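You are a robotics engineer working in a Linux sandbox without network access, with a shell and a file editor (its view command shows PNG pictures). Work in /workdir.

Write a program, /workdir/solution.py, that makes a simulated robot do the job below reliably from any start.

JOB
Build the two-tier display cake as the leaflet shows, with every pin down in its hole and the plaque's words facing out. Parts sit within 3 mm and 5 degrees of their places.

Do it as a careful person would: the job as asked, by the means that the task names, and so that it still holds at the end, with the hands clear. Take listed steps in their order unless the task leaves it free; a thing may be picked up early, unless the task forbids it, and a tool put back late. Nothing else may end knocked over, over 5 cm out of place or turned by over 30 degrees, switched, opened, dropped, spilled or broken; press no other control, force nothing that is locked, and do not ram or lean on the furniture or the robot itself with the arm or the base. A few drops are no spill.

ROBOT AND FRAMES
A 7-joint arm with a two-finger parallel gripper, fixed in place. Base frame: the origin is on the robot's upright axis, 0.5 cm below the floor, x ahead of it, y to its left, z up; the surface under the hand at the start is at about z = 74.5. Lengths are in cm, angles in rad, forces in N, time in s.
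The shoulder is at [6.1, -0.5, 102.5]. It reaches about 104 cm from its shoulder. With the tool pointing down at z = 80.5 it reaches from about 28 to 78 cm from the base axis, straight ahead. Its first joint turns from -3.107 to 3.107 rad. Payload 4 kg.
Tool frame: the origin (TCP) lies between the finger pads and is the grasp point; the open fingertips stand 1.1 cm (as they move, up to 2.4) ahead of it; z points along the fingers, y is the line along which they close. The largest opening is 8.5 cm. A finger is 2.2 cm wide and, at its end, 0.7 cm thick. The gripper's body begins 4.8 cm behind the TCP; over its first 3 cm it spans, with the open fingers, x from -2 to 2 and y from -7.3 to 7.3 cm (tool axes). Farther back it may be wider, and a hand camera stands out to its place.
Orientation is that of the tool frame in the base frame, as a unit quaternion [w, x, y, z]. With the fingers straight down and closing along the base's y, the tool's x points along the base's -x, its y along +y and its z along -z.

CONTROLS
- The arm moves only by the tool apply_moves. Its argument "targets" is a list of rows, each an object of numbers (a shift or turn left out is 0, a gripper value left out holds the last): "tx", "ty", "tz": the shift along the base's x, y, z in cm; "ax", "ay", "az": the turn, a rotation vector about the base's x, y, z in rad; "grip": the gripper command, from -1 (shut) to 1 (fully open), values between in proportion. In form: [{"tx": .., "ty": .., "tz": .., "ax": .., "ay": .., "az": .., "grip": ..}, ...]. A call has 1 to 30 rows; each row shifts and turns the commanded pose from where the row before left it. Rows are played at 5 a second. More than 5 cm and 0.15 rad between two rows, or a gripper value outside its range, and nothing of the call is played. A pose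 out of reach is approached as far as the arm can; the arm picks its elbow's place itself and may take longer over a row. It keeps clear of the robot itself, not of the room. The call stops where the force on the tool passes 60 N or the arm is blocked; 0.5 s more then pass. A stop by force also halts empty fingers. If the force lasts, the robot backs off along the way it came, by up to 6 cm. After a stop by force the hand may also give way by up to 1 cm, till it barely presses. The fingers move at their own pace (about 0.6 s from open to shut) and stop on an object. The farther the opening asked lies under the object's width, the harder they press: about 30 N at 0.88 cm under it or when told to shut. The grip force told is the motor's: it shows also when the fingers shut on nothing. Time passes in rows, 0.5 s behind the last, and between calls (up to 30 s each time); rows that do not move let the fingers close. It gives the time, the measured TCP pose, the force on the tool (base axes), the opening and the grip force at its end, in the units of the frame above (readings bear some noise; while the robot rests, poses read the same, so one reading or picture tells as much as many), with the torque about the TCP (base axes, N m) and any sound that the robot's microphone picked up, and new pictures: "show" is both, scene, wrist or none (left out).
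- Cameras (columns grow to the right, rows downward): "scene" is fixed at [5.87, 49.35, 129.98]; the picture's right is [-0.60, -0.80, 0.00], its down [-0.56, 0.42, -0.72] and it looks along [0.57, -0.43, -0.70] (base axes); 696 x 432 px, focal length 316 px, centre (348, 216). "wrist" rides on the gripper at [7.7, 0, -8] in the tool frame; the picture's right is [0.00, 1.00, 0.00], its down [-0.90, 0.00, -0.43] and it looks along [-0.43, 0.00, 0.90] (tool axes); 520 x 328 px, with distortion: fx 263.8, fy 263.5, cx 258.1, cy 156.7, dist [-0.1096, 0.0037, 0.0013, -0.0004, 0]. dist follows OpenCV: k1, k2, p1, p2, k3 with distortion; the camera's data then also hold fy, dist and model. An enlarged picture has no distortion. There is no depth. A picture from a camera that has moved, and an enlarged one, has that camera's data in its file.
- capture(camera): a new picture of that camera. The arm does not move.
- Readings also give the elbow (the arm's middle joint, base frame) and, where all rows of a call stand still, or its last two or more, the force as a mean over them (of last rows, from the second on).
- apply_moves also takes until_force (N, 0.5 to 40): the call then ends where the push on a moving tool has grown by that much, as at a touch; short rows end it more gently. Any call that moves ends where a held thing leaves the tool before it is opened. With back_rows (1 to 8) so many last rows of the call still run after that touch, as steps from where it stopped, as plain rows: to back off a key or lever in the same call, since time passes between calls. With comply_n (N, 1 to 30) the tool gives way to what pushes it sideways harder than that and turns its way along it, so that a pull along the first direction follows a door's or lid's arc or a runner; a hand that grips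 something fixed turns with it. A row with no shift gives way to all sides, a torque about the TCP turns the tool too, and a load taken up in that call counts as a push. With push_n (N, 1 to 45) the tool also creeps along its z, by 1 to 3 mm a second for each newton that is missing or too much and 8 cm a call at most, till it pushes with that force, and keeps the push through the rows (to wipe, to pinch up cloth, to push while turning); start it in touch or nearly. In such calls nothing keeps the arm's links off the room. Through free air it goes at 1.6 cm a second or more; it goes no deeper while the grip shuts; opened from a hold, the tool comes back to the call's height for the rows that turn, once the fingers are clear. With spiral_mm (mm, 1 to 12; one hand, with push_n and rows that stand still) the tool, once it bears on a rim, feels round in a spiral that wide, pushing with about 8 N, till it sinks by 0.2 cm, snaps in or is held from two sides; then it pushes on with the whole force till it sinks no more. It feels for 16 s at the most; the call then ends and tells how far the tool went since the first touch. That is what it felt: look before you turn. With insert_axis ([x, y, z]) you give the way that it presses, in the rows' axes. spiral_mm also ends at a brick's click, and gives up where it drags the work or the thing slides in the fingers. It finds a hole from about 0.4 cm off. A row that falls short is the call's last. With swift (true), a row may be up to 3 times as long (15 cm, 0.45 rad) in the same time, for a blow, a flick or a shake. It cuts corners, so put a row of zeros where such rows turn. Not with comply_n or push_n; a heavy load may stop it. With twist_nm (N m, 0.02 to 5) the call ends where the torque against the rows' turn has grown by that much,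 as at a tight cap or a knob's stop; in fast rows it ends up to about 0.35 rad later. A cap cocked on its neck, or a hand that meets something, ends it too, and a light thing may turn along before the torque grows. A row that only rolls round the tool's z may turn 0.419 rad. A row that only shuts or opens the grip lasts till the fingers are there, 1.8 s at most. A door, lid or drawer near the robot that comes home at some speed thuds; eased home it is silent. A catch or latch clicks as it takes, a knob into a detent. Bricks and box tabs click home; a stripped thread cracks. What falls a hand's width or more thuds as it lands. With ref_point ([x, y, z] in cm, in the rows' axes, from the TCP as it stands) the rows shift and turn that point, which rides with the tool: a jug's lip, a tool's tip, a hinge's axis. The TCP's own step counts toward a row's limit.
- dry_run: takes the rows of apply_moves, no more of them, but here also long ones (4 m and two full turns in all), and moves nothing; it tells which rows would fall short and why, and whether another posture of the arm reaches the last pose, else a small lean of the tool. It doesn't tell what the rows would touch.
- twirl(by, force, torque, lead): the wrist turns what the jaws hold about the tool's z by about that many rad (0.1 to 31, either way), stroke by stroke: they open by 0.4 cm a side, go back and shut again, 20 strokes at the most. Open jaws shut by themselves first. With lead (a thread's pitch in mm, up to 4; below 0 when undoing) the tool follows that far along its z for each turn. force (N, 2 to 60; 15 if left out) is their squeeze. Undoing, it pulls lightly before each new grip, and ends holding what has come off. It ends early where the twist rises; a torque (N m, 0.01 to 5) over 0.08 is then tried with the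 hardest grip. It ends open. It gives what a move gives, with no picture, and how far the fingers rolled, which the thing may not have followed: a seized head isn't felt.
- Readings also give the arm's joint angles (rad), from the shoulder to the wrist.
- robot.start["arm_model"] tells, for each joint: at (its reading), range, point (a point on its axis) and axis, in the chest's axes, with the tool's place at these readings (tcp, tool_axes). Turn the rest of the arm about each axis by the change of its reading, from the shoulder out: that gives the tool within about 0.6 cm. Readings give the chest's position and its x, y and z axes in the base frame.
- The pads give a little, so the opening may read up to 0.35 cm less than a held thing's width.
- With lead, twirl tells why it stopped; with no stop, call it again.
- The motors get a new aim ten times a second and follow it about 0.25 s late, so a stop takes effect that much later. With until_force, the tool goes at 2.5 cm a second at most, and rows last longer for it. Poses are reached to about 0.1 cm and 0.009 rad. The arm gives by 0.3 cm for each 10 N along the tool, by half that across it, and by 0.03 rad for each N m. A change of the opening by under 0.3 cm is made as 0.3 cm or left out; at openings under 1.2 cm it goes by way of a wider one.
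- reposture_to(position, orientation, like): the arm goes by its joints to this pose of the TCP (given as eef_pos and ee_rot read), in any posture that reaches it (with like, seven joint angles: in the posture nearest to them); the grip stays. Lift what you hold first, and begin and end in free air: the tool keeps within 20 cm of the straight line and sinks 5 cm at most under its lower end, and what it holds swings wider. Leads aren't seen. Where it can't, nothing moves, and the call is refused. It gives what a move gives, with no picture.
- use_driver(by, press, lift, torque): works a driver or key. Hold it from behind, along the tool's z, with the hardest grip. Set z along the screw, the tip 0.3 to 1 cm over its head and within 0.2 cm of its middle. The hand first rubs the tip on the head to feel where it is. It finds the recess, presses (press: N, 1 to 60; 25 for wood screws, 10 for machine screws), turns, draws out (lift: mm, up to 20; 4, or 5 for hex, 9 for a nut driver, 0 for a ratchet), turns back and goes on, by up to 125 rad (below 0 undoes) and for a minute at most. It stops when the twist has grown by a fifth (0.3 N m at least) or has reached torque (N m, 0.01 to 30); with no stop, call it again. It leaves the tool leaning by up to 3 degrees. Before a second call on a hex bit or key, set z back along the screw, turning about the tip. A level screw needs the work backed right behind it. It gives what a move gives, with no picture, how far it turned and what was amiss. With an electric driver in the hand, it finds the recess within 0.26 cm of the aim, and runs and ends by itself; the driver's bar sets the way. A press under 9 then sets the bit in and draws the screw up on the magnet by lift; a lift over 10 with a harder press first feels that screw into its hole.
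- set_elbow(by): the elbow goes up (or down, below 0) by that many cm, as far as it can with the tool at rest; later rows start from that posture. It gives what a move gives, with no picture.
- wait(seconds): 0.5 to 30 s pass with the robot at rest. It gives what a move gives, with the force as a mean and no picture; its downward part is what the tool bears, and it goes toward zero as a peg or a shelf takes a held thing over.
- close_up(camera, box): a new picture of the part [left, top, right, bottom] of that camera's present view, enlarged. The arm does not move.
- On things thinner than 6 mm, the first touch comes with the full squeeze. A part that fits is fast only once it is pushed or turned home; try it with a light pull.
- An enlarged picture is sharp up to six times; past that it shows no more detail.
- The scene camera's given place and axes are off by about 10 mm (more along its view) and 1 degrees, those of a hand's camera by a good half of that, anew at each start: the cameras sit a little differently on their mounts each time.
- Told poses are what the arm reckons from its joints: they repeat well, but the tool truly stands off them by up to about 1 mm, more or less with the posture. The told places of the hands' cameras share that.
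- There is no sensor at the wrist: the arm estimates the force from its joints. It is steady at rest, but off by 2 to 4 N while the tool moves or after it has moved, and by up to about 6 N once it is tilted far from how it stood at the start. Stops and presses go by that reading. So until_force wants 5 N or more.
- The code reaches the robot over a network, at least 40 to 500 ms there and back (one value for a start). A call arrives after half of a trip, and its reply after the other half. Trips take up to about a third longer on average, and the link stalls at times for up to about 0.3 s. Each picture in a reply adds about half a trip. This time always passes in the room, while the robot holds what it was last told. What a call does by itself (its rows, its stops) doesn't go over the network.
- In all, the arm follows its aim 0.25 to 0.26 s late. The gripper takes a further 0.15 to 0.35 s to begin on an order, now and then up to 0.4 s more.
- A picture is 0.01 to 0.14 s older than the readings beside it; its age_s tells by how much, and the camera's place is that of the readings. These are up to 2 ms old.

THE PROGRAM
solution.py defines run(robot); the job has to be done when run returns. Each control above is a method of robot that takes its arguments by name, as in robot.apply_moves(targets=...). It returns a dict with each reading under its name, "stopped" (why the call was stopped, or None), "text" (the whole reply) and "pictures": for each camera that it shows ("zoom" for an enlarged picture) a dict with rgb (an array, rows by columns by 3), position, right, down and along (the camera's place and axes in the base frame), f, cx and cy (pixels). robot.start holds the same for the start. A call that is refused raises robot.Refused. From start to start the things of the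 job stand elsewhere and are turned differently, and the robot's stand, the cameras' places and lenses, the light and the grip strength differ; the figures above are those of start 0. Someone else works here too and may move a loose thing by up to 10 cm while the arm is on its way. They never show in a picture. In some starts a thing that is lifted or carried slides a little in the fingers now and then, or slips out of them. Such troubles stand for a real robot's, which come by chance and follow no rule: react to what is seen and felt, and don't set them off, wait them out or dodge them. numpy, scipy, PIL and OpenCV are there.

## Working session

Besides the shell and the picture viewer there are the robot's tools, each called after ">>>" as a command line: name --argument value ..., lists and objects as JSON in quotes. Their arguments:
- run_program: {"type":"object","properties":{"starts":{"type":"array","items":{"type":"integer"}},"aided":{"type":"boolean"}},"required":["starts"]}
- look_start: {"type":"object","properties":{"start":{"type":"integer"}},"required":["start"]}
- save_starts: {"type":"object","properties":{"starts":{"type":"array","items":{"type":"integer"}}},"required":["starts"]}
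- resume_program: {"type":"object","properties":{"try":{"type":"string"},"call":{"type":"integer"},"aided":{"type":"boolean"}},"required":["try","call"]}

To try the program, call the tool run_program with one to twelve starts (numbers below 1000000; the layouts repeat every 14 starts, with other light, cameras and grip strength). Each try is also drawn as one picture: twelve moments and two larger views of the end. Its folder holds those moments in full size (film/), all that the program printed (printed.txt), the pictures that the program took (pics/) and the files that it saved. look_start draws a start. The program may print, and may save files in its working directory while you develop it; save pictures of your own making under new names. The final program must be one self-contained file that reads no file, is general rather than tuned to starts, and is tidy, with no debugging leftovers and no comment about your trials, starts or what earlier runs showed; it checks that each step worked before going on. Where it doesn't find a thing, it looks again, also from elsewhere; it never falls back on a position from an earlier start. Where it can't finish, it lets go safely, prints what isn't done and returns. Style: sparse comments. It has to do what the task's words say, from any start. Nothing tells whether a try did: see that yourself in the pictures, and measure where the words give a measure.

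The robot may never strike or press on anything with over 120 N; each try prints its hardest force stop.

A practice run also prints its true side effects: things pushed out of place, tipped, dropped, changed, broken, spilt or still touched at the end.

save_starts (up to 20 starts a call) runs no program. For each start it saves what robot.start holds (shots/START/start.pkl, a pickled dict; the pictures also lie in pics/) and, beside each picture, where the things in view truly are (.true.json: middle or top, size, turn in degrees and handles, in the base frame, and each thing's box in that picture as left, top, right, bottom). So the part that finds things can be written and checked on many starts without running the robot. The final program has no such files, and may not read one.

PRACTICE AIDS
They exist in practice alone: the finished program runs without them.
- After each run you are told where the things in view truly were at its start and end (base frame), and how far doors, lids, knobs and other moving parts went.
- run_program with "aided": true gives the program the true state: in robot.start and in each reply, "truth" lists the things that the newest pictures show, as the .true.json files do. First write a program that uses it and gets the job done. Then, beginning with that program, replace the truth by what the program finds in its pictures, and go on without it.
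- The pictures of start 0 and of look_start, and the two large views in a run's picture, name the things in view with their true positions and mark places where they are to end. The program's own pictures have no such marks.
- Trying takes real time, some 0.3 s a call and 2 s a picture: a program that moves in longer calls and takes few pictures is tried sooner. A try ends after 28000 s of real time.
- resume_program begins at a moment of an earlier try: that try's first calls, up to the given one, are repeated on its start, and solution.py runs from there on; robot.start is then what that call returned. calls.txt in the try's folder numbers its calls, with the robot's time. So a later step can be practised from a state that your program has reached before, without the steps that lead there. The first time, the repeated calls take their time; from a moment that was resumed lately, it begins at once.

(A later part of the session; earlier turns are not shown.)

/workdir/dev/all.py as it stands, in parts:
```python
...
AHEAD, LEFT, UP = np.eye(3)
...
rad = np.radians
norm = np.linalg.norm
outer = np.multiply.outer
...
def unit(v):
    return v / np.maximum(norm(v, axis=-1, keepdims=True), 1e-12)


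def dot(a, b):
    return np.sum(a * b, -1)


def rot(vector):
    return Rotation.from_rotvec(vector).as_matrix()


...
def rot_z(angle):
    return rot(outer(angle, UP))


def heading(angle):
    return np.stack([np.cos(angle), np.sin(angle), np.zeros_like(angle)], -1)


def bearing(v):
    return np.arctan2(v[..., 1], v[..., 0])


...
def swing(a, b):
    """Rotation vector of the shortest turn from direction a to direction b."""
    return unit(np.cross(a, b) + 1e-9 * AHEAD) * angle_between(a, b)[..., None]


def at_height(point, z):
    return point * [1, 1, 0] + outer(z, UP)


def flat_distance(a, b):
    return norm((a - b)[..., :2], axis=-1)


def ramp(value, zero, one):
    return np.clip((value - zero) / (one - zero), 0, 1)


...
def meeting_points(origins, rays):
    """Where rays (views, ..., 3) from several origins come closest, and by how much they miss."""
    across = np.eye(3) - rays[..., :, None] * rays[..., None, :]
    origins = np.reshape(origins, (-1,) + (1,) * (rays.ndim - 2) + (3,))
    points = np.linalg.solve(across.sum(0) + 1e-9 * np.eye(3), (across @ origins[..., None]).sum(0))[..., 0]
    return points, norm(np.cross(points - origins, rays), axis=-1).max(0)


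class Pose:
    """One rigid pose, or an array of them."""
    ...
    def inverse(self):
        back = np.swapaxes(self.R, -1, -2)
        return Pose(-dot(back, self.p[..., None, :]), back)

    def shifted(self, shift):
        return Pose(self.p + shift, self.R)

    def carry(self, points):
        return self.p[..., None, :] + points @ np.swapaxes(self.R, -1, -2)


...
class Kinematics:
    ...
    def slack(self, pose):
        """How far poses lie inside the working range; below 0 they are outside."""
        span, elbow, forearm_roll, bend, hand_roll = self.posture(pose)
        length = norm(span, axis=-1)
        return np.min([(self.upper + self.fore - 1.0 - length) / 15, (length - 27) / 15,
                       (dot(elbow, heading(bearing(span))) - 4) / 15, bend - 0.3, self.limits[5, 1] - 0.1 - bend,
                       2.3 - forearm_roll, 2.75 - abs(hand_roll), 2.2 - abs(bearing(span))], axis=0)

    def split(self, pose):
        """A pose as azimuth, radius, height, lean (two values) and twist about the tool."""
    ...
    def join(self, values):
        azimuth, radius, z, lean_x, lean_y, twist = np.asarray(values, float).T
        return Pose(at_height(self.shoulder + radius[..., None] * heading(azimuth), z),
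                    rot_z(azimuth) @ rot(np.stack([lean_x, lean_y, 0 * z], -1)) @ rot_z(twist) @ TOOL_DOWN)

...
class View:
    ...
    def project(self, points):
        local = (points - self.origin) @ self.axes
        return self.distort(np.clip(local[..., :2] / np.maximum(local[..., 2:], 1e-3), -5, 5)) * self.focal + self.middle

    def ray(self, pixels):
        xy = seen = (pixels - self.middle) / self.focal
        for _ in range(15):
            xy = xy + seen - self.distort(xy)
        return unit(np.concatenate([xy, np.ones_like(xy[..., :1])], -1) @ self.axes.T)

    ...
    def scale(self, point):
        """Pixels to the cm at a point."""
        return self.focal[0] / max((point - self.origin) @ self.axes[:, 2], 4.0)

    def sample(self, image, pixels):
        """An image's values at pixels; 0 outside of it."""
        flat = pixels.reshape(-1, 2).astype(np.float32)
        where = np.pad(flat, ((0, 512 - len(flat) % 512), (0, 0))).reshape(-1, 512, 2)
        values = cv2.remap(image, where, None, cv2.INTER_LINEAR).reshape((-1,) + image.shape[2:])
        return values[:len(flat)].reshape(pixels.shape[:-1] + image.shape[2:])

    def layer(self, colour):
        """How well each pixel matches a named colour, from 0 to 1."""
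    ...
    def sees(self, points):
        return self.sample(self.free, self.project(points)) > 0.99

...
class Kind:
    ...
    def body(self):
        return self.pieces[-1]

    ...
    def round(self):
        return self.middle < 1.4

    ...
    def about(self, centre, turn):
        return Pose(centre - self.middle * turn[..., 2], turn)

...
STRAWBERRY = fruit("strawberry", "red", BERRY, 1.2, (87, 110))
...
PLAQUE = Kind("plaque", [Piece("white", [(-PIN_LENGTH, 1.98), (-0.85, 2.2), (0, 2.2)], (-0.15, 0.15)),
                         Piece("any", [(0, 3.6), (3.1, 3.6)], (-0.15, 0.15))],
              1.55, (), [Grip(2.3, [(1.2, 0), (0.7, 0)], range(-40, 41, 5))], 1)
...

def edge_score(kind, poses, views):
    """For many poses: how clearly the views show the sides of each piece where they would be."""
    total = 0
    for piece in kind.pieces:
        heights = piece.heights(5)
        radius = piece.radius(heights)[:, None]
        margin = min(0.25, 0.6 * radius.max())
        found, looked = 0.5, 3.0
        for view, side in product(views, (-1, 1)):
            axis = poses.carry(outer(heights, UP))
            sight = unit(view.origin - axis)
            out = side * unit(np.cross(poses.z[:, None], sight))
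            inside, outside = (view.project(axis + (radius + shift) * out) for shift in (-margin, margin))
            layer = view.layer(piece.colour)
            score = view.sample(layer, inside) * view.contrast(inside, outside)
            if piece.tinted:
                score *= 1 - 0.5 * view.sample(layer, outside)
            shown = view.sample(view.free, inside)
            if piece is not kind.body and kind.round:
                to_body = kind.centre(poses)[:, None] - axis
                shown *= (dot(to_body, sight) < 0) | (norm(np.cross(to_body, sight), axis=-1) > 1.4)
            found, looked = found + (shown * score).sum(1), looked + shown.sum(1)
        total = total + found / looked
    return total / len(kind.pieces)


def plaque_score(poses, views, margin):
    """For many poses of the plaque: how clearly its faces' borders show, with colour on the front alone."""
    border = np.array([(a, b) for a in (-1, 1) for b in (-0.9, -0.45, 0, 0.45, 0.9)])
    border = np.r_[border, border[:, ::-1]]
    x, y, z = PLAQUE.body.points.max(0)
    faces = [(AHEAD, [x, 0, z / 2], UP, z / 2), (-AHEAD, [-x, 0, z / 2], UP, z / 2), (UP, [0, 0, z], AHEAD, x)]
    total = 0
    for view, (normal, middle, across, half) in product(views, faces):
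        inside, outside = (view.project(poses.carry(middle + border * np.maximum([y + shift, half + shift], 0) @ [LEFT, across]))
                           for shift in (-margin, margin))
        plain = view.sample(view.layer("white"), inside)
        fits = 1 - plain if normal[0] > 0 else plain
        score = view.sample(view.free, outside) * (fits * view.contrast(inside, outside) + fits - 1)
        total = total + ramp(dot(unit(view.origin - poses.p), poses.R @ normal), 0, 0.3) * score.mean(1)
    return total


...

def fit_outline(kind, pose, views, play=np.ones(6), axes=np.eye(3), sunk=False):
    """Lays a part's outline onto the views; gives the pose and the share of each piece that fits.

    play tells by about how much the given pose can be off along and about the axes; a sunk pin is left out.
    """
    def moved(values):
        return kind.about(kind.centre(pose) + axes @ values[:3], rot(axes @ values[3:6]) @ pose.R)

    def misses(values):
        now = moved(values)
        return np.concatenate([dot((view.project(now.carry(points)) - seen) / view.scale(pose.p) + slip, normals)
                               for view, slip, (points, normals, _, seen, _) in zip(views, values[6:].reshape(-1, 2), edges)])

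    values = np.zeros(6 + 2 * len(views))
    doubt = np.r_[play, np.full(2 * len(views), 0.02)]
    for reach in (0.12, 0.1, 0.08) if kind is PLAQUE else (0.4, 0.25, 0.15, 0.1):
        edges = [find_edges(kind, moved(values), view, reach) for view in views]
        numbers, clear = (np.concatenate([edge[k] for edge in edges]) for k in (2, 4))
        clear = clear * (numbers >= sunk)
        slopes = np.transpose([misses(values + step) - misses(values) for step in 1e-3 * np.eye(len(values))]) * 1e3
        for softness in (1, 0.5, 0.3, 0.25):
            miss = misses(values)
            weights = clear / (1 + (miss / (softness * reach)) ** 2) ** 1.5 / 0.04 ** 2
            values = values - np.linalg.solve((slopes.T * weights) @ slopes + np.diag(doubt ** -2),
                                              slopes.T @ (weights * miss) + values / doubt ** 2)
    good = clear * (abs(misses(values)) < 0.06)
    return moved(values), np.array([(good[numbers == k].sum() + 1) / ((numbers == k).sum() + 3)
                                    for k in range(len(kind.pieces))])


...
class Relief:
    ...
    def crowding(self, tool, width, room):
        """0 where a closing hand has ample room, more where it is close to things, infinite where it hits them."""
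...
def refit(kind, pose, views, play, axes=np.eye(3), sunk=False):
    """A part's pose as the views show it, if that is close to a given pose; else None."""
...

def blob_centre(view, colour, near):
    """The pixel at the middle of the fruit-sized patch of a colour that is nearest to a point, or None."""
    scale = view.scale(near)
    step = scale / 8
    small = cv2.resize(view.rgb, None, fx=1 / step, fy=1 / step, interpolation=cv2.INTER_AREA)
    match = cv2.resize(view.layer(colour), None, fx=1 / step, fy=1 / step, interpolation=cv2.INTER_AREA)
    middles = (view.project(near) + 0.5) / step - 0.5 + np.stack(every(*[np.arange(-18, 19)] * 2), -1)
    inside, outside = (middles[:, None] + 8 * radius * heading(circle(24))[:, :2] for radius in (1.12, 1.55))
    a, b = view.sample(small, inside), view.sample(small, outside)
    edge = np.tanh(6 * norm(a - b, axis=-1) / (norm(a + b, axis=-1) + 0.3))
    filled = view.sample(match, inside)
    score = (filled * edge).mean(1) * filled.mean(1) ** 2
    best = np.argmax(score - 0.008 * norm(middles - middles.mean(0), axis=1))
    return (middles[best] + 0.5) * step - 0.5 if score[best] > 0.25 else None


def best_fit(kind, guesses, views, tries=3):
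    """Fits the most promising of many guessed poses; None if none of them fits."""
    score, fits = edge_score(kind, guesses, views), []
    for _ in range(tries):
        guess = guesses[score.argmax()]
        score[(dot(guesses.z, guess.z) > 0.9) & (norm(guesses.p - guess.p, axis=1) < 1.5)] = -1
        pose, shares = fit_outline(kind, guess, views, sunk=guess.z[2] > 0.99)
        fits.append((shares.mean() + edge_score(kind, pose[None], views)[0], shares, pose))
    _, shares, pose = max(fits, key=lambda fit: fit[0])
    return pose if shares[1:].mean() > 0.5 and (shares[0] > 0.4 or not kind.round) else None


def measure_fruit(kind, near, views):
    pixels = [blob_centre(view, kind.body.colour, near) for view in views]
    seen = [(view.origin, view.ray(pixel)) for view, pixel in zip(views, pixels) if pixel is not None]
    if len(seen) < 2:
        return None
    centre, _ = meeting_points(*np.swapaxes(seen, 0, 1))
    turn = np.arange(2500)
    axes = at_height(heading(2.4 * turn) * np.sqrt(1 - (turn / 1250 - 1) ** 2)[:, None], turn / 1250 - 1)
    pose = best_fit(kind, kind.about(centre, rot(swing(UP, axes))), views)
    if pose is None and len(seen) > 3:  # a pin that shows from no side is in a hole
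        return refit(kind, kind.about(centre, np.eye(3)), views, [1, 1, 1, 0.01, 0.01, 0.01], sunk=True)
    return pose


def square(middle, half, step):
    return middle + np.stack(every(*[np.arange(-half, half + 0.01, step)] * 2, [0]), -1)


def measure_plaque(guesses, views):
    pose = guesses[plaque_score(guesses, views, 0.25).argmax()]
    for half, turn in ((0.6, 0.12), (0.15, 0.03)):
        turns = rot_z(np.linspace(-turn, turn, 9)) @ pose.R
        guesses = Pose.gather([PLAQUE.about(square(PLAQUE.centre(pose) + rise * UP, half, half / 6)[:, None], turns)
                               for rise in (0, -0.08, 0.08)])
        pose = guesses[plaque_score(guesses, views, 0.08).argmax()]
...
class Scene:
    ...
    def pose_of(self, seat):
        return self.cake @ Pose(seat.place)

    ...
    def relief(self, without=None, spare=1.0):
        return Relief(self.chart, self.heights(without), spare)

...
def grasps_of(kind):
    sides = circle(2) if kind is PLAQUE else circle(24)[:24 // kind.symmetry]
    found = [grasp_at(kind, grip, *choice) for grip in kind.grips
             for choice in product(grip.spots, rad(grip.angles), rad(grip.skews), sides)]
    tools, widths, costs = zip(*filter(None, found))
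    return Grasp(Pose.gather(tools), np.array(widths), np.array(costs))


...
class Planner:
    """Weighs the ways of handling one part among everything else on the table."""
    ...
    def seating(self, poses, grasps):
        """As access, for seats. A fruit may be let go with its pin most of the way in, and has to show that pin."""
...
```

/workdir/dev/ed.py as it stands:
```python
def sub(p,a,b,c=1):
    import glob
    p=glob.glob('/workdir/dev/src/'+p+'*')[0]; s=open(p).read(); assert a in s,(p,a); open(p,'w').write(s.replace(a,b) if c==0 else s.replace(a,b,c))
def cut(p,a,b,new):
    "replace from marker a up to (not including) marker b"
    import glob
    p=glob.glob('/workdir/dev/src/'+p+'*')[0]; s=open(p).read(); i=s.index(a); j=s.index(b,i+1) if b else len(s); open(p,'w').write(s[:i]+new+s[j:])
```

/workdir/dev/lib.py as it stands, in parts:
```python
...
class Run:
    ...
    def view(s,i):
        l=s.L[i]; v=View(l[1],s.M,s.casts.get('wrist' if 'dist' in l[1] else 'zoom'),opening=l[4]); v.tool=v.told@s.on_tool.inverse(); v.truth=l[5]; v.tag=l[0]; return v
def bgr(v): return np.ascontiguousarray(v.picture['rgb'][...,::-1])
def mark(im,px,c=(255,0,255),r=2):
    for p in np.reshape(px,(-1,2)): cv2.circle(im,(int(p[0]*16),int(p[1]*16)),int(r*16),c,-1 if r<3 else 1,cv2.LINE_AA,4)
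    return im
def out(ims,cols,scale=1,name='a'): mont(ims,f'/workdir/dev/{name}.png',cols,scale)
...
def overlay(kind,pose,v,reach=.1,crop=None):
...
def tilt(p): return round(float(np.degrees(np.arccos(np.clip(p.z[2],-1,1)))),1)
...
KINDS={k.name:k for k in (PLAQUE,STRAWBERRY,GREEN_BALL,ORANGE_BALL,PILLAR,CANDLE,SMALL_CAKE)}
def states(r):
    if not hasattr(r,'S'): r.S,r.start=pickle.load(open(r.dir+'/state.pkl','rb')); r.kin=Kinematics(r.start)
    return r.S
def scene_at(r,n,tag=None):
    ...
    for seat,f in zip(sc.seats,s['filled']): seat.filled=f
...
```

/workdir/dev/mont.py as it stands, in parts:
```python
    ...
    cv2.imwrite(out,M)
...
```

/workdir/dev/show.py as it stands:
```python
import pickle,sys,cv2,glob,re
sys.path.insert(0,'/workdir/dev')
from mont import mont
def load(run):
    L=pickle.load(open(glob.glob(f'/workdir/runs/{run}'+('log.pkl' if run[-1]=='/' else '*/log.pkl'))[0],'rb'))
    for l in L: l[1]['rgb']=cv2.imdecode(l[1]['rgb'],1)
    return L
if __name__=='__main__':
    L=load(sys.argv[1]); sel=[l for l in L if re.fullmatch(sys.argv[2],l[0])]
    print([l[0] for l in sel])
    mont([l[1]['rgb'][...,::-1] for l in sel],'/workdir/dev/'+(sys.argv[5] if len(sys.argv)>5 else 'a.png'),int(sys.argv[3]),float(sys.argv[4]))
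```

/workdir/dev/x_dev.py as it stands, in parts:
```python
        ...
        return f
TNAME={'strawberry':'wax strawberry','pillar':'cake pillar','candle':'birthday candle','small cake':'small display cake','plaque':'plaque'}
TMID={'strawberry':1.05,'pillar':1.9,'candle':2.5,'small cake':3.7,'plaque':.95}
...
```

```bash
cd /workdir; cat > dev/seg.sh <<'E'
#!/bin/bash
# seg.sh 017/28 from to [regex]
awk -v a=$2 -v b=$3 '{n=substr($1,2)+0; if(n>=a&&n<=b)print}' /workdir/runs/${1/\//_start}/out.txt | grep -E "${4:-.}" | sed -E 's/ melon ball//; s/ t[0-9]+\]/]/; s/\[ +/[/g; s/ +/ /g; s/ \]/]/g; s/(^|[[ -])0\./\1./g' | cut -c1-${W:-170}
E
chmod +x dev/seg.sh; dev/seg.sh 017/28 280 330 'meas|plan|grip|hand|felt|STOP' | head -14; echo; dev/seg.sh 017/33 274 330 'meas|plan|grip|hand|felt|STOP' | head -12; echo; dev/seg.sh 017/30 0 330 'seated' | cut -c1-150
```

```text
[281 p90] measured green [31.71 32.53 74.9] tilt 66.1 <true [-.18 .12 .23] tilt 85> 2
[281 p90] plan cost .78 lean 16 gamma 50 skew 0 gc .21 room 1.3 seat [5.44 4.56 .] 1.0
[287 p91] gripped 2.55 2.7 [-.05 .06 .]
[289 p92] in hand green [31.74 32.59 78.94] tilt 66.2 <true [-.11 .05 .28] tilt 85> [.01 .03 .02] [.25 .04 -.39]
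[292 p93] in hand green [47.65 17.24 89.72] tilt .2 <true [.05 -.24 .03] tilt 18> [.01 .03 .02] [.3 .05 -.34]
[295 p94] felt [.01 -.07 1.26] True F[-.9 -1.6 2.9]
[298 p95] in hand green [47.46 17.21 89.64] tilt .1 <true [.04 -.31 .01] tilt 19> [.02 .03 .] [.34 .04 -.35]
[301 p96] felt [.06 .09 1.26] True F[-2.8 .1 3.]
[304 p97] in hand green [47.56 17.27 89.73] tilt .4 <true [-.06 -.27 .02] tilt 19> [.01 .02 .03] [.19 .03 -.33]
[307 p98] felt [.02 -.04 1.21] True F[-.3 .4 2.6]
[310 p99] in hand green [47.48 17.23 89.72] tilt .4 <true [-.07 -.33 .03] tilt 19> [. .03 .03] [.23 .02 -.37]
[313 p100] felt [-.01 -.03 1.22] True F[.5 -.8 -.1]
[316 p101] in hand green [47.57 17.2 89.68] tilt .2 <true [-.07 -.3 -.03] tilt 19> [. .02 .02] [.23 .03 -.36]
[319 p102] felt [.01 -.13 1.24] True F[-2.3 .4 2.3]

[276 p91] measured green [11.7 44.37 74.39] tilt 67.8 <true [.05 -.02 .21] tilt 85> 2
[276 p91] plan cost .82 lean 23 gamma 45 skew 0 gc .21 room 1.3 seat [5.44 4.56 .] 1.0
[282 p92] gripped 2.56 2.7 [-.07 .07 -.04]
[284 p93] in hand green [11.7 44.28 78.31] tilt 67.9 <true [.16 -.02 .29] tilt 85> [-.06 .04 .03] [-.82 .02 .81]
[286 p94] in hand green [39.02 36.69 89.26] tilt .2 <true [.08 -.19 -.11] tilt 17> [-.06 .03 .03] [-.75 .03 .57]
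[289 p95] felt [.04 -.04 1.32] True F[2.4 1.8 -1.5]
[292 p96] in hand green [38.98 36.74 88.98] tilt .1 <true [.22 -.14 -.03] tilt 17> [-.05 .03 .01] [-.68 .02 .52]
[295 p97] felt [.05 -.06 1.3] True F[-.5 2.2 -.7]
[298 p98] in hand green [38.92 36.74 89.12] tilt .3 <true [.17 -.14 -.07] tilt 17> [-.06 .03 .02] [-.74 .04 .58]
[301 p99] felt [.05 -.04 1.28] True F[-.1 2.1 -.9]
[304 p100] in hand green [39.01 36.78 89.11] tilt .5 <true [.19 -.08 -.06] tilt 17> [-.04 .03 -.] [-.67 .03 .53]
[307 p101] felt [.07 -.11 1.29] True F[.4 2.4 -1.5]

[68 p29] seated True plaque [32.58 43.22 77.49] tilt .0 [.01 -.07 .]
[108 p40] seated True strawberry [48.03 42.28 82.69] tilt .0 <true [.07 .02 -.14] tilt 0> [. .01 -.08]
[146 p51] seated True strawberry [35.97 44.53 82.69] tilt .0 <true [.03 -.03 -.14] tilt 0> [-. .02 -.08]
[185 p62] seated True strawberry [44.11 53.88 82.71] tilt .0 <true [-.11 .02 -.16] tilt 0> [-.03 .03 -.1]
[206 p69] seated True green [39.05 40.83 82.72] tilt .0 <true [.05 -.13 -.07] tilt 0> [.01 . -.08]
[226 p76] seated True green [39.31 53.11 82.74] tilt .0 <true [.49 -.21 .31] tilt 62> [.06 .02 .07]
[264 p87] seated True green [49.76 46.79 82.73] tilt .0 <true [.04 .01 -.08] tilt 0> [-.02 .01 -.1]
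[285 p94] seated True orange [48.19 51.25 82.75] tilt .0 <true [-.09 .15 -.1] tilt 0> [-.06 .04 -.04]
[306 p101] seated True orange [43.79 39.98 82.64] tilt .0 <true [.11 -.08 .01] tilt 0> [.03 -. -.03]
```

```bash
cd /workdir && dev/seg.sh 017/30 207 226; dev/seg.sh 017/28 262 279 'meas|plan|felt';  cat > dev/t_st.py <<'E'
from lib import *
# t_st.py cols crop run:call[,call] ...  overlays of the part in the state at a call on its pictures
ims=[]
for a in sys.argv[3:]:
    n,cs=a.split(':'); r=Run(n.replace('/','_start')); S=states(r)
    for c in cs.split(','):
        s=[x for x in S if x['n']<=int(c) and x['part']][-1]; k=KINDS[s['part'][0][0]]; p=Pose(*s['part'][0][1])
        for i in range(s['pic']-(s['tag']=='measured'),s['pic']+1): ims.append(overlay(k,p,r.view(i),crop=int(sys.argv[2]) or None))
out(ims,int(sys.argv[1]),1)
E
python3 dev/t_st.py 5 240 017/28:281,289 017/33:276 017/30:210,217,220,226
```

```text
[210 p71] measured green [21.1 54.54 77.08] tilt 67.6 <true [.21 -.4 -.37] tilt 1> 2
[210 p71] plan cost .79 lean 13 gamma 55 skew 0 gc .21 room 1.3 seat [1.23 -6.99 .] 1.0
[214 p72] last look [.09 .1 .01]
[216 p72] gripped 2.64 2.7 [.01 -.03 -.02]
[218 p73] in hand green [21.22 54.72 81.] tilt 67.6 <true [.11 -.47 -.39] tilt 1> [-.02 .05 .04] [.96 -.04 -1.18]
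[220 p74] in hand green [39.16 53.15 89.72] tilt 1.9 <true [.43 -.17 .33] tilt 67> [-.07 .05 .08] [-.04 .03 .02]
[221 p75] track 9 12 [.12 -.01 -.02] [.03 .03 .03 .05]
[223 p75] felt [-. .04 .21] True F[.3 .8 1.]
[226 p76] seated True green [39.31 53.11 82.74] tilt .0 <true [.49 -.21 .31] tilt 62> [.06 .02 .07]
[263 p86] measured green [48.29 39.7 75.01] tilt 145.2 <true [-. -.01 .04] tilt 144> 2
[263 p86] plan cost 7.93 lean 20 gamma 128 skew 0 gc .33 room 1.3 HOP [30.93 33.65 74.94] tilt 85.0 1.0
[275 p88] felt [-.06 .02 -.1] True F[-.5 .4 3.3]
```

View /workdir/dev/a.png

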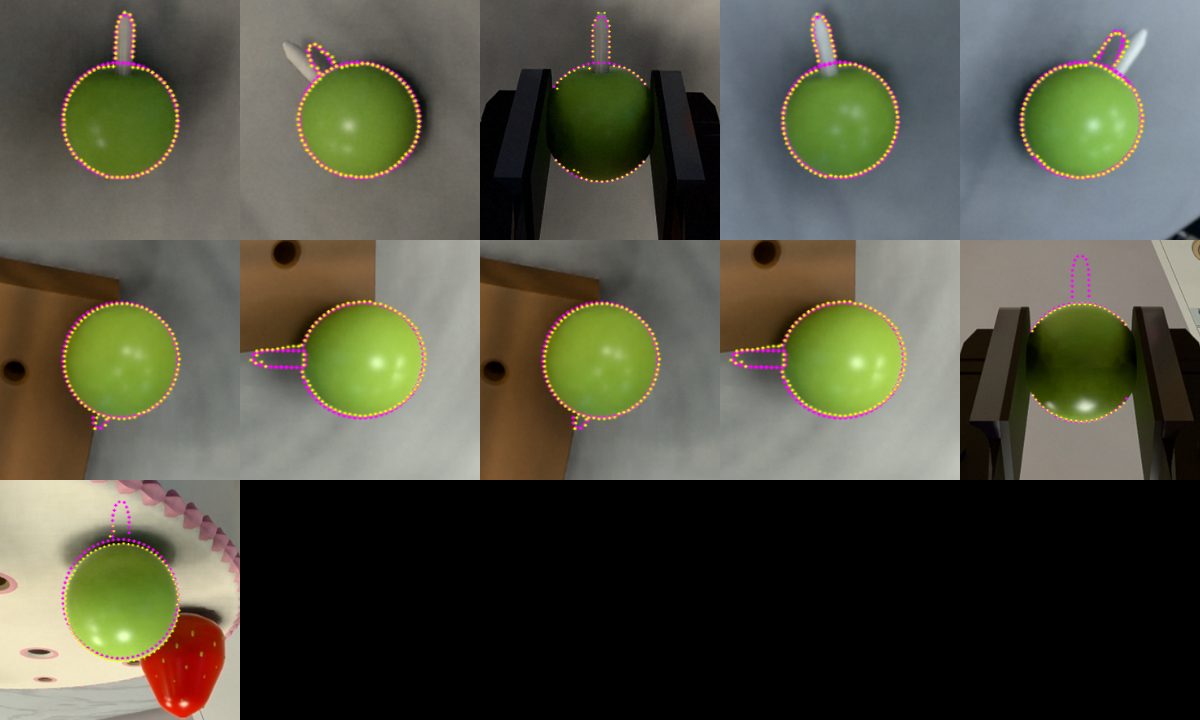

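```bash
cd /workdir/dev && python3 - <<'E'
from ed import *
sub('40_','def plaque_score(','''def pin_evidence(kind, poses, view):
    """For many poses of a fruit: above 0 where a view shows its pin as a pale bar, below 0 where it fails to."""
    axis = poses.carry(outer([-0.15, -0.35, -0.55, -0.75, -0.95, -1.45], UP))
    sight, to_body = unit(view.origin - axis), kind.centre(poses)[:, None] - axis
    across = unit(np.cross(poses.z[:, None], sight))
    left, *inside, right = (view.project(axis + shift * across) for shift in (-0.3, -0.11, 0, 0.11, 0.3))
    a, colour, b = (view.sample(view.rgb, np.array(pixels)) for pixels in (left, inside, right))
    ground = a + (b - a) * np.clip(dot(colour - a, b - a) / (dot(b - a, b - a) + 1e-6), 0, 1)[..., None]
    bar = (norm(colour - ground, axis=-1) / (norm(ground, axis=-1) + 0.2) * np.where((colour - ground).sum(-1) > 0, 1, 0.5)
           * view.sample(view.layer("pale"), np.array(inside)))
    shown = view.sees(axis) & ((dot(to_body, sight) < 0) | (norm(np.cross(to_body, sight), axis=-1) > 1.45))
    bar, length = np.tanh(12 * bar.mean(0)), norm(np.cross(poses.z, sight[:, 0]), axis=-1)
    return (shown * (bar - 0.3))[:, :-1].mean(1) - 0.3 * ramp(length, 0.4, 0.7) * (shown * bar)[:, -1]


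def plaque_score(''')
sub('30_','''    "any":''','''    "pale": (-200, 200, -1, 0.42, 0.15, 9),
    "any":''')
cut('74_','def measure_fruit(','def square(','''def measure_fruit(kind, near, views):
    pixels = [blob_centre(view, kind.body.colour, near) for view in views]
    seen = [(view.origin, view.ray(pixel)) for view, pixel in zip(views, pixels) if pixel is not None]
    if len(seen) < 2:
        return None
    centre, _ = meeting_points(*np.swapaxes(seen, 0, 1))
    height = np.linspace(-1, 1, 5000)
    turns = rot(swing(UP, at_height(heading(6000 * height) * np.sqrt(1 - height ** 2)[:, None], height)))
    if kind is STRAWBERRY:
        pose = best_fit(kind, kind.about(centre, turns), views)
        return pose if pose and (pose.z[2] > 0.99 or pin_shows(kind, pose, views, 1)) else None
    upright = refit(kind, kind.about(centre, np.eye(3)), views, [1, 1, 1, 0.01, 0.01, 0.01], sunk=True)
    if upright is None:
        return None
    guesses = kind.about(kind.centre(upright), turns)
    evidence = sum(pin_evidence(kind, guesses, view) for view in views)
    pose, _ = fit_outline(kind, guesses[evidence.argmax()], views, np.full(6, 0.05), reaches=NEAR)
    if pin_shows(kind, pose, views, 2):
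        return pose
    in_a_hole = len(seen) > 3 and evidence.max() < 0.25
    return upright if in_a_hole else None


''')
sub('74_','def blob_centre(','''def pin_shows(kind, pose, views, times):
    evidence = np.array([pin_evidence(kind, pose[None], view)[0] for view in views])
    return (evidence > 0.12).sum() >= times + (evidence < -0.12).sum()


def blob_centre(''')
sub('74_',' and (shares[0] > 0.4 or not kind.round) else',' else')
sub('40_','sunk=False):\n    """Lays','sunk=False, reaches=FAR):\n    """Lays')
sub('40_','for reach in (0.12, 0.1, 0.08) if kind is PLAQUE else (0.4, 0.25, 0.15, 0.1):','for reach in NEAR if kind is PLAQUE else reaches:')
sub('40_','def edge_score(','''NEAR, FAR = (0.12, 0.1, 0.08), (0.4, 0.25, 0.15, 0.1)  # how far an edge is sought, round by round


def edge_score(''')
E
cat > t_pin.py <<'E'
from lib import *
TN={'strawberry':'wax strawberry'}
def true(v,k,p):
    T=[t for t in v.truth or [] if k.name in t['name']]
    return min(T,key=lambda t:norm(t['centre']-k.centre(p)))['tilt'] if T else -1
for n in sys.argv[2:]:
    r=Run(n.replace('/','_start')); S=states(r); H=[]
    for s in S:
        if not s['part'] or not KINDS[s['part'][0][0]].round: continue
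        k=KINDS[s['part'][0][0]]; p=Pose(*s['part'][0][1]); i=s['pic']
        if s['tag']=='measured' and 'm' in sys.argv[1]:
            j=i
            while 'measure' in r.L[j-1][0] and i-j<3 and not any(x['pic']==j-1 and x['tag']=='measured' for x in S): j-=1
            V=[r.view(x) for x in range(j,i+1)]; q=measure_fruit(k,k.centre(p),V); t=true(V[-1],k,p)
            e=np.array([pin_evidence(k,(q or p)[None],v)[0] for v in V])
            if q is None or abs(tilt(q)-t)>3 or e.min()<.2: print(n,s['n'],k.name[:3],tilt(p),q and tilt(q),t,e)
        if s['tag']=='in hand' and 'h' in sys.argv[1]:
            v=r.view(i); g=p.inverse()@v.tool; e=pin_evidence(k,p[None],v)[0]
            if abs(g.y[2])<.1 and g.z[2]<-.45: H.append(f"{s['n']}{k.name[0]}{np.degrees(np.arctan2(-g.x[2],-g.z[2])):.0f}:{e:.2f}")
    print(' '.join(H).replace('0.','.'))
E
cd .. && python3 dev/t_pin.py mh 017/28 017/30 017/33
```

```text
017/28 242 gre 63.5 68.8 61 [0.27 0.68]
017/28 281 gre 66.1 104.3 85 [0.4  0.33]
017/28 371 gre 86.5 88.5 85 [0.41 0.55]
017/28 410 gre 61.0 70.1 61 [0.32 0.66]
017/28 433 ora 62.8 72.3 61 [0.54 0.12]
017/28 454 ora 86.8 90.3 85 [0.7  0.42]
017/28 471 ora 61.7 None 61 [-0.06  0.5 ]
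017/28 491 ora 61.7 None 60 [-0.03  0.51]
93s55:.16 98s55:.50 151s55:.54 154s55:.54 195s55:.48 197s55:.53 203s55:.52 209s55:.54 215s55:.54 250g50:.55 253g50:.52 289g50:.55 292g50:.53 298g50:.50 304g50:.53 310g50:.52 316g50:.50 322g50:.52 379g55:-.02 382g55:.32 418g35:.55 423g35:.44 441o35:.41 444o35:.31 479o40:.54 481o40:.56 499o25:.12 501o25:.40
017/30 210 gre 67.6 None 1 [-0.05 -0.13]
017/30 230 gre 61.3 68.4 60 [0.37 0.56]
017/30 248 gre 61.9 None 61 [-0.03  0.52]
017/30 268 ora 61.2 None 60 [-0.12  0.55]
017/30 289 ora 62.0 None 60 [0.13 0.56]
017/30 358 ora 61.3 None 60 [0.13 0.  ]
97s50:.25 102s50:.45 138s55:.47 140s55:.26 177s55:.56 179s55:.49 197g55:.56 200g55:.42 218g55:-.25 220g55:-.22 256g25:.08 258g25:.08 276o38:.49 279o38:.37 297o45:.54 300o45:.55 366o25:.34 368o25:.36
017/33 148 str 116.6 116.6 111 [0.51 0.67]
017/33 238 gre 110.7 118.0 111 [0.69 0.52]
017/33 449 ora 87.1 88.6 85 [0.39 0.7 ]
017/33 470 ora 59.5 None 60 [0.  0.4]
136s55:.20 138s55:.39 174s55:.35 176s55:.01 194s55:.52 196s55:.54 202s55:.54 208s55:.54 246g55:.55 249g55:.28 284g45:.56 286g45:.22 292g45:.52 298g45:.53 304g45:.53 310g45:.53 316g45:.53 373g45:.53 375g45:-.15 395g25:.40 397g25:.21 415o55:.52 417o55:.54 457o45:.55 460o45:.45 478o40:.55 480o40:.45
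```

```bash
cd /workdir && cat > dev/t_pin2.py <<'E'
from lib import *
ims=[]
for a in sys.argv[1:]:
    n,cs=a.split(':'); r=Run(n.replace('/','_start')); S=states(r)
    for c in cs.split(','):
        s=[x for x in S if x['n']<=int(c) and x['part']][-1]; k=KINDS[s['part'][0][0]]; p=Pose(*s['part'][0][1])
        for i in range(s['pic']-(s['tag']=='measured'),s['pic']+1):
            v=r.view(i); im=bgr(v); mark(im,v.project(p.carry(outer([-1.2],UP))),r=1); c=v.project(p.p-.3*p.z); f=75/1.5/v.scale(p.p)
            ims.append(cv2.warpAffine(im,np.array([[f,0,75-f*c[0]],[0,f,75-f*c[1]]]),(150,150)))
out(ims,8,1)
E
python3 dev/t_pin2.py 017/28:281,410,471,491 017/30:248,268,358 017/33:470,176,375,397 017/28:93,379,499 017/30:256,258
```

```text
(no output)
```

View /workdir/dev/a.png

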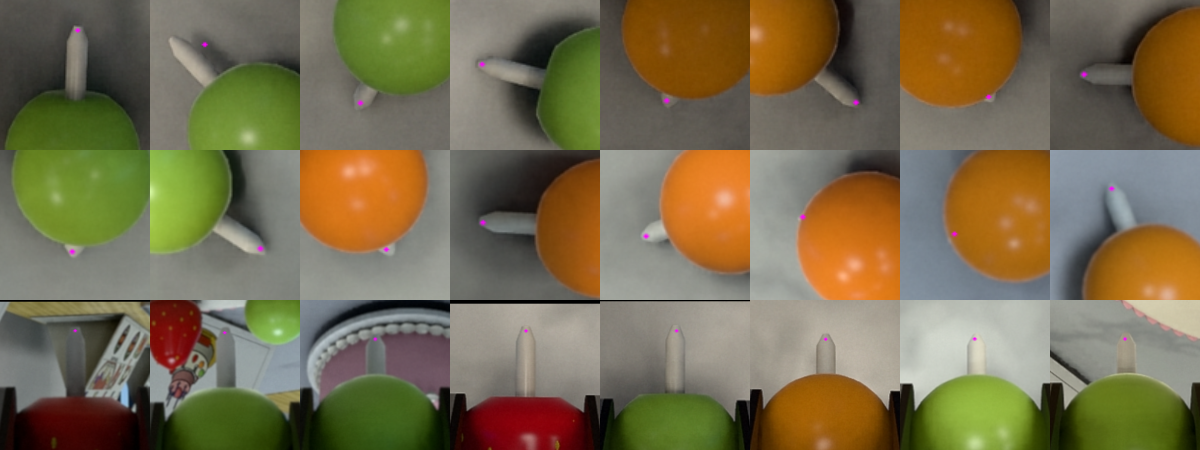

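```bash
cd /workdir && cat > dev/t1.py <<'E'
from lib import *
r=Run('017_start28'); S=states(r)
for c in (281,410):
    s=[x for x in S if x['n']<=c and x['part']][-1]; k=KINDS[s['part'][0][0]]; p=Pose(*s['part'][0][1]); V=[r.view(s['pic']-1),r.view(s['pic'])]
    up=refit(k,k.about(k.centre(p),np.eye(3)),V,[1,1,1,.01,.01,.01],sunk=True); print(k.centre(up)-k.centre(p))
    T=np.arange(52,112,4); G=k.about(k.centre(up),rot_z(bearing(p.z))@rot(outer(rad(T),LEFT))); print(T)
    for v in V: print(pin_evidence(k,G,v))
E
python3 dev/t1.py
```

```text
[-0.   -0.   -0.01]
[ 52  56  60  64  68  72  76  80  84  88  92  96 100 104 108]
[0.27 0.52 0.53 0.54 0.54 0.55 0.68 0.68 0.68 0.67 0.65 0.64 0.4  0.4  0.4 ]
[-0.08 -0.    0.16  0.17  0.1   0.05 -0.12  0.02  0.53  0.54  0.55  0.53  0.48  0.16 -0.01]
[ 0.   -0.   -0.01]
[ 52  56  60  64  68  72  76  80  84  88  92  96 100 104 108]
[-0.21 -0.25  0.08  0.27  0.25  0.26  0.18  0.09  0.2   0.15  0.1   0.09  0.06  0.05  0.18]
[0.41 0.48 0.51 0.52 0.66 0.66 0.67 0.66 0.65 0.63 0.63 0.68 0.61 0.35 0.29]
```

```bash
cd /workdir/dev && python3 - <<'E'
from ed import *
sub('40_','''    bar, length = np.tanh(12 * bar.mean(0)), norm(np.cross(poses.z, sight[:, 0]), axis=-1)
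    return (shown * (bar - 0.3))[:, :-1].mean(1) - 0.3 * ramp(length, 0.4, 0.7) * (shown * bar)[:, -1]
''','''    return (shown * ((bar / (bar + 0.08)).mean(0) - 0.2)).mean(1)
''')
sub('40_','[-0.15, -0.35, -0.55, -0.75, -0.95, -1.45]','np.linspace(-0.15, -1.1, 6)')
sub('74_','heading(6000 * height)','heading(2.39996 * np.arange(5000))')
sub('74_','''    pose, _ = fit_outline(kind, guesses[evidence.argmax()], views, np.full(6, 0.05), reaches=NEAR)
    if pin_shows(kind, pose, views, 2):''','''    pose = best_fit(kind, guesses[evidence > evidence.max() - 0.3], views)
    if pose and pin_shows(kind, pose, views, 1 if pose.z[2] > 0.4 else 2):''')
sub('74_','(dot(guesses.z, guess.z) > 0.9)','(dot(guesses.z, guess.z) > 0.98)')
sub('74_','(evidence > 0.12).sum() >= times + (evidence < -0.12).sum()','(evidence > 0.15).sum() >= times + (evidence < -0.08).sum()')
sub('40_',', reaches=FAR):','):')
sub('40_','for reach in NEAR if kind is PLAQUE else reaches:','for reach in (0.12, 0.1, 0.08) if kind is PLAQUE else (0.4, 0.25, 0.15, 0.1):')
cut('40_','NEAR, FAR =','def edge_score','')
E
cd .. && python3 dev/t_pin.py mh 017/28 017/30 017/33
```

```text
017/28 410 gre 61.0 61.1 61 [0.17 0.44]
017/28 433 ora 62.8 62.8 61 [0.58 0.08]
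017/28 471 ora 61.7 62.1 61 [0.   0.25]
017/28 491 ora 61.7 61.7 60 [0.   0.52]
93s55:.10 98s55:.37 151s55:.41 154s55:.47 195s55:.31 197s55:.44 203s55:.43 209s55:.44 215s55:.44 250g50:.55 253g50:.44 289g50:.54 292g50:.43 298g50:.37 304g50:.41 310g50:.42 316g50:.42 322g50:.42 379g55:.00 382g55:.24 418g35:.50 423g35:.33 441o35:.32 444o35:.24 479o40:.42 481o40:.58 499o25:.12 501o25:.33
017/30 210 gre 67.6 None 1 [-0.01 -0.01]
017/30 230 gre 61.3 61.3 60 [0.17 0.5 ]
017/30 248 gre 61.9 62.1 61 [0.   0.42]
017/30 268 ora 61.2 61.2 60 [0.   0.56]
017/30 289 ora 62.0 62.1 60 [0.05 0.59]
017/30 358 ora 61.3 61.4 60 [0.19 0.  ]
97s50:.17 102s50:.36 138s55:.27 140s55:.23 177s55:.53 179s55:.33 197g55:.51 200g55:.27 218g55:-.01 220g55:-.15 256g25:.08 258g25:.10 276o38:.36 279o38:.26 297o45:.51 300o45:.51 366o25:.27 368o25:.30
017/33 148 str 116.6 116.2 111 [0.77 0.49]
017/33 166 str 110.7 110.7 110 [0.72 0.17]
017/33 470 ora 59.5 59.4 60 [0.   0.27]
136s55:.15 138s55:.30 174s55:.24 176s55:.05 194s55:.36 196s55:.42 202s55:.42 208s55:.43 246g55:.42 249g55:.43 284g45:.52 286g45:.31 292g45:.42 298g45:.42 304g45:.41 310g45:.42 316g45:.41 373g45:.38 375g45:.07 395g25:.35 397g25:.30 415o55:.33 417o55:.42 457o45:.50 460o45:.29 478o40:.49 480o40:.34
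```

```bash
cd /workdir && cat > dev/odd.py <<'E'
import sys,re,glob,numpy as np
# lines where estimate and truth disagree
for f in sorted(glob.glob(f'/workdir/runs/{sys.argv[1]}*/out.txt')):
    for l in open(f):
        m=re.search(r'tilt ([\d.]+) <true \[([^\]]*)\] tilt (\d+)>',l)
        if m:
            d=np.array(m[2].split(),float)
            if (np.linalg.norm(d)>.3 or abs(float(m[1])-int(m[3]))>4) and np.linalg.norm(d)<2.5 and 'beside' not in l: print(f.split('/')[-2][9:],re.sub(r' +',' ',l.strip().replace(' melon ball',''))[:170])
E
python3 dev/odd.py 017 | grep -v "green" | head -20; dev/seg.sh 017/30 480 600 | head -30; dev/seg.sh 017/35 40 90
```

```text
28 [187 p62 t404] measured strawberry [25.73 65.12 74.88] tilt 78.2 <true [0. 0.04 0.05] tilt 86> 2
28 [195 p64 t419] in hand strawberry [25.78 65.04 78.9 ] tilt 78.3 <true [0.05 0.04 0.13] tilt 86> [-0.01 0.02 0.04] [-1.92 0.07 2.88]
28 [197 p65 t426] in hand strawberry [54.81 29.2 89.7 ] tilt 0.2 <true [-0.11 -0. -0.05] tilt 8> [0.03 0.02 0.01] [-1.75 0.07 2.93]
28 [203 p67 t436] in hand strawberry [54.95 29.15 89.68] tilt 0.5 <true [-0.15 0.05 -0.03] tilt 8> [0.02 0.02 0.01] [-1.73 0.07 2.87]
28 [209 p69 t446] in hand strawberry [54.97 29.08 89.59] tilt 0.2 <true [-0.17 0.02 -0.04] tilt 8> [0.02 0.02 0.01] [-1.73 0.07 2.8 ]
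28 [215 p71 t456] in hand strawberry [54.9 29.12 89.69] tilt 0.2 <true [-0.1 -0.02 -0.04] tilt 8> [0.02 0.02 0.01] [-1.69 0.08 2.8 ]
28 [221 p73 t469] seated True strawberry [55.13 29.09 82.67] tilt 0.0 <true [-0.33 0.11 -0.12] tilt 0> [-0.1 0.06 -0.17]
28 [613 p197 t1330] measured candle [43.22 1.16 79.15] tilt 0.1 <true [-0.02 0.04 -0.35] tilt 0> 2
28 [621 p199 t1344] in hand candle [43.31 1.19 83.18] tilt 0.6 <true [-0.12 0.01 -0.28] tilt 0> [ 0.04 0.02 -0.02] [-0.07 0.34 0.02]
28 [624 p200 t1353] in hand candle [ 51.66 26.19 101.38] tilt 0.4 <true [-0.06 0.11 -0.38] tilt 1> [ 0.03 0.03 -0.05] [-0.12 0.78 0.02]
28 [654 p211 t1413] measured candle [ 41.11 -17.7 79.1 ] tilt 0.2 <true [-0.01 0. -0.3 ] tilt 0> 2
28 [665 p214 t1438] in hand candle [ 55.75 21.29 101.35] tilt 0.1 <true [-0.05 0.11 -0.35] tilt 0> [ 0.02 0.04 -0. ] [-0.2 0.44 -0.03]
30 [479 p163 t1086] in hand small cake [42.78 46.77 98.12] tilt 0.3 <true [-0.08 0.04 0.38] tilt 0> None None
30 [491 p167 t1110] in hand small cake [42.73 46.91 98.17] tilt 0.2 <true [-0.03 0.09 0.33] tilt 0> None None
33 [148 p54 t318] measured strawberry [41.39 63.76 74.39] tilt 116.6 <true [-0.07 0.08 0.04] tilt 111> 2
33 [156 p56 t334] in hand strawberry [41.43 63.84 78.42] tilt 116.4 <true [-0.12 0.09 0.01] tilt 109> [-0.01 0.04 0.02] [-0.41 -0.2 0.32]
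33 [575 p191 t1226] measured candle [44.65 22.22 78.62] tilt 0.8 <true [ 0.05 -0.02 -0.42] tilt 0> 2
33 [583 p193 t1242] in hand candle [44.72 22.21 82.61] tilt 0.2 <true [-0.02 -0.01 -0.31] tilt 0> [0.01 0.02 0.01] [-0.08 -0.16 0.02]
33 [585 p194 t1249] in hand candle [ 38.61 46.45 100.77] tilt 0.8 <true [-0.02 0.05 -0.37] tilt 1> [ 0.01 0.03 -0.04] [-0.08 0.42 0.02]
33 [615 p205 t1306] measured candle [51.44 4.53 78.54] tilt 0.3 <true [ 0.05 -0.03 -0.34] tilt 0> 2
[480 p164] track 4 4 [.02 .03 -.12] [.01 .02 .06 .07]
[482 p164] felt [-.01 .04 .43] False F[.6 .7 .8]
[485 p165] in hand small cake [42.8 46.82 98.26] tilt .2 <true [-.11 -.02 .14] tilt 0> [.01 .01 -.16] [.09 .13 -.07]
[486 p166] track 3 3 [-.01 .02 .05] [.03 .05 .07]
[488 p166] felt [.01 -.02 .79] False F[.6 .7 4.9]
[491 p167] in hand small cake [42.73 46.91 98.17] tilt .2 <true [-.03 .09 .33] tilt 0> None None
[492 p168] track 4 4 [.02 -.02 -.12] [.01 .01 .06 .07]
[494 p168] felt [-.01 .11 .43] False F[.5 .9 -.6]
[497 p169] in hand small cake [42.84 46.91 98.23] tilt .1 <true [-.14 -.01 .17] tilt 0> [.01 .01 -.16] [.09 .13 -.06]
[498 p170] track 3 3 [.01 .02 .04] [.02 .04 .06]
[500 p170] felt [-.03 .01 .79] True F[.9 1.4 .1]
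[503 p170] felt [-.07 .02 -.08] True F[1. 1.6 .3]
[506 p171] seated True small cake [43.02 46.77 91.24] tilt .0 <true [-.22 .13 .06] tilt 0> [-.15 .12 .01]
[509 p172] SETBACK the arm stopped on its way (None)
[517 p176] track 23 24 [.06 -.02 .11] [.08 .08 .09 .09]
[531 p182] set_elbow [1.24 .37 -1.07 1.74 .54 .85 -.47]
[543 p188] stock [42.86 46.86 81.62] -160.6 candl[-12.5 25.6 78.9]; candl[45.5 3.4 78.9]; candl[48.3 7.6 78.9]; candl[50. 4.1 78.9]; candl[47.3 17.9 78.9]; candl[46.3 22.
[550 p190] set_elbow [1.43 .56 -.82 1.91 .27 1.03 1.57]
[554 p192] SETBACK a candle is not where it was seen
[562 p196] track 22 24 [-.01 -.03 .1] [.08 .08 .09 .09]
[576 p202] set_elbow [1.24 .37 -1.07 1.73 .53 .86 -.46]
[588 p208] stock [42.86 46.83 81.6] -160.7 candl[14.3 29.9 78.9]; candl[45.5 3.4 78.9]; candl[48. 7.6 78.9]; candl[50. 4.1 78.9]; candl[47.3 17.9 78.9]; candl[46.3 22.4 7
[596 p211] set_elbow [1.22 .34 -.47 2.11 .49 .89 1.9]
[598 p212] SETBACK a candle is not where it was seen
[598 p212] END 14 real 872 cpu 57
[44 p21] slot [.05 2.59 .07]
[44 p21] scene [47.18 55.41 81.56] 138.6 candl[-12.1 24.2 78.9]; pilla[38.9 29.2 77.5]; orang[20.2 49.7 75.1]; straw[41.2 39.7 75.1]; straw[22.7 52.7 75.1]; orang[35.7 44
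[50 p24] measured plaque [73.23 25.14 77.7] tilt .1 3
[50 p24] plan NONE .6
[51 p24] set_elbow [.7 .92 .38 1.1 -.12 1.01 -2.25]
[55 p26] measured pillar [71.9 16.86 77.5] tilt .2 <true [. .03 .1] tilt 0> 2
[55 p26] plan cost 9.56 lean 10 gamma -10 skew 0 gc .00 room 1.3 HOP [26.93 43.91 74.96] tilt .0 1.0
[59 p27] last look [-.04 .01 -.]
[61 p27] gripped 1.91 2.0 [.06 .1 .03]
[63 p28] in hand pillar [71.85 16.92 81.52] tilt 1.3 <true [.05 -.04 .08] tilt 1> [.01 -. .04] [.32 -.69 .06]
[66 p28] felt [. .06 -.15] True F[-.9 .2 .1]
[74 p31] measured plaque [73.27 25.13 77.69] tilt .0 3
[74 p31] plan NONE .6
[78 p33] measured candle [63.98 22.17 79.23] tilt .4 <true [-2.88 -3.57 -.33] tilt 0> 2
[78 p33] plan cost 13.27 lean 45 gamma 45 skew 0 gc 1.61 room 1.3 HOP [76.98 8.73 74.47] tilt 93.0 1.0
[82 p34] last look [.01 -.04 -.03]
[83 p34] STOP stopped in row 6: the force on the tool changed by as much as was asked; the commanded pose now lies on the row's line, as far along as the tool got [63.29,
[84 p34] SETBACK the fingers did not get down to a candle
```

```bash
cd /workdir && grep -h -A8 "plan.*seat \[0. 0. 5" runs/017_start{28,33}/out.txt >/dev/null; for s in 28 33; do awk '/measured small/{f=1} f&&/felt|hand|seated|gripped|measured/{print} /seated.*small/{exit}' runs/017_start$s/out.txt | sed -E 's/ +/ /g' | cut -c1-150; done; cat > dev/t1.py <<'E'
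from lib import *
r=Run('017_start35'); sc,s=scene_at(r,50,'plan'); part=[p for p in sc.loose if p.kind is PLAQUE][0]
G=grasps_of(PLAQUE); T=part.pose@G.tool; rel=sc.relief(part)
print(np.degrees(bearing(part.pose.x)),np.degrees(bearing(part.pose.p-r.kin.shoulder)),[(p.kind.name[:4],p.centre.round()) for p in sc.loose if flat_distance(p.centre,part.centre)<20])
print(r.kin.slack(T)[:34].reshape(-1,2).T); print(r.kin.slack(T.shifted(8*UP))[:34].reshape(-1,2).T); print(rel.crowding(T,7.2,1.3)[:34].reshape(-1,2).T)
P=Planner(r.kin,sc,part); print(P.seating(sc.pose_of(sc.seats[0])[None],G)[0][0,:34].reshape(-1,2).T); print(r.kin.slack(sc.pose_of(sc.seats[0])@G.tool)[:34].reshape(-1,2).T)
E
python3 dev/t1.py;  python3 dev/t_st.py 4 300 017/28:187 017/33:148 017/30:479,485,506
```

```text
[590 p190 t1284] measured small cake [66.36 1.06 79.61] tilt 0.1 <true [ 0.04 0.04 -0.01] tilt 0> 2
[596 p191 t1297] gripped 3.57 3.5 [-0.03 0.03 -0.04]
[598 p192 t1300] in hand small cake [66.43 1.07 83.56] tilt 0.0 <true [-0.03 0.03 0.04] tilt 0> [ 0. 0.01 -0. ] [-0.01 -0.01 0.03]
[600 p193 t1305] in hand small cake [52.31 22.47 98.07] tilt 0.2 <true [-0.01 0.03 0.03] tilt 0> [0. 0.02 0. ] [-0.03 -0.02 0.05]
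[603 p194 t1312] felt [0.08 0.05 1.02] True F[-0.2 -1.5 1.6]
[606 p194 t1319] felt [ 0.02 -0.05 0.13] True F[-1.2 -1.1 0.7]
[609 p195 t1323] seated True small cake [52.25 22.49 91.17] tilt 0.0 <true [0.05 0.01 0.13] tilt 0> [ 0.03 -0.03 0.11]
[552 p184 t1180] measured small cake [65.16 34.04 79.04] tilt 0.3 <true [-0.06 0.06 0.06] tilt 0> 2
[558 p185 t1195] gripped 3.45 3.5 [-0.01 -0. -0.05]
[560 p186 t1197] in hand small cake [65.13 33.99 82.99] tilt 0.3 <true [-0.03 0.01 0.01] tilt 0> [-0.06 0.01 -0.02] [-0.03 -0.08 -0.01]
[562 p187 t1201] in hand small cake [40.86 43.54 97.54] tilt 0.1 <true [-0.06 0.06 0.06] tilt 0> [-0.06 0.02 -0.01] [-0.01 0. -0.16]
[565 p188 t1208] felt [0.05 0.09 1.06] True F[-0.7 1.2 -1.1]
[568 p188 t1215] felt [0.01 0.01 0.16] True F[-0.2 0.8 -2.4]
[571 p189 t1218] seated True small cake [40.77 43.48 90.58] tilt 0.0 <true [0.03 0.12 0.12] tilt 0> [0.06 0.01 0.05]
-133.82470894193176 20.51337413251611 [('cand', array([57., 28., 79.])), ('pill', array([64., 10., 77.])), ('cand', array([60., 25., 79.])), ('cand', array([64., 22., 79.])), ('pill', array([72., 17., 77.])), ('smal', array([67., 41., 80.])), ('plaq', array([73., 25., 78.]))]
[[-1.19 -1.05 -0.91 -0.77 -0.61 -0.46 -0.3  -0.14  0.03  0.09  0.13  0.2   0.3   0.28  0.17  0.1   0.09]
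 [ 0.09  0.1   0.17  0.28  0.42  0.51  0.35  0.19  0.03 -0.14 -0.3  -0.46 -0.61 -0.77 -0.91 -1.05 -1.19]]
[[-1.21 -1.09 -0.96 -0.82 -0.67 -0.53 -0.37 -0.22 -0.06  0.08  0.12  0.17  0.25  0.36  0.31  0.21  0.15]
 [ 0.15  0.21  0.31  0.43  0.57  0.43  0.27  0.11 -0.06 -0.22 -0.37 -0.53 -0.67 -0.82 -0.96 -1.09 -1.21]]
[[0.   0.   0.   0.   0.   0.   0.   0.   0.   0.   0.   0.   0.   0.   0.16 0.26 0.61]
 [0.61 0.26 0.16 0.   0.   0.   0.   0.   0.   0.   0.   0.   0.   0.   0.   0.   0.  ]]
[[ inf  inf  inf  inf  inf  inf  inf 1.29  inf  inf  inf  inf  inf  inf  inf  inf  inf]
 [ inf  inf  inf  inf  inf  inf  inf  inf  inf 1.29  inf  inf  inf  inf  inf  inf  inf]]
[[ 0.24  0.25  0.24  0.23  0.22  0.2   0.17  0.13  0.09  0.05 -0.   -0.06 -0.11 -0.17 -0.23 -0.3  -0.36]
 [-0.36 -0.3  -0.23 -0.17 -0.11 -0.06 -0.    0.05  0.09  0.13  0.17  0.2   0.22  0.23  0.24  0.25  0.24]]
```

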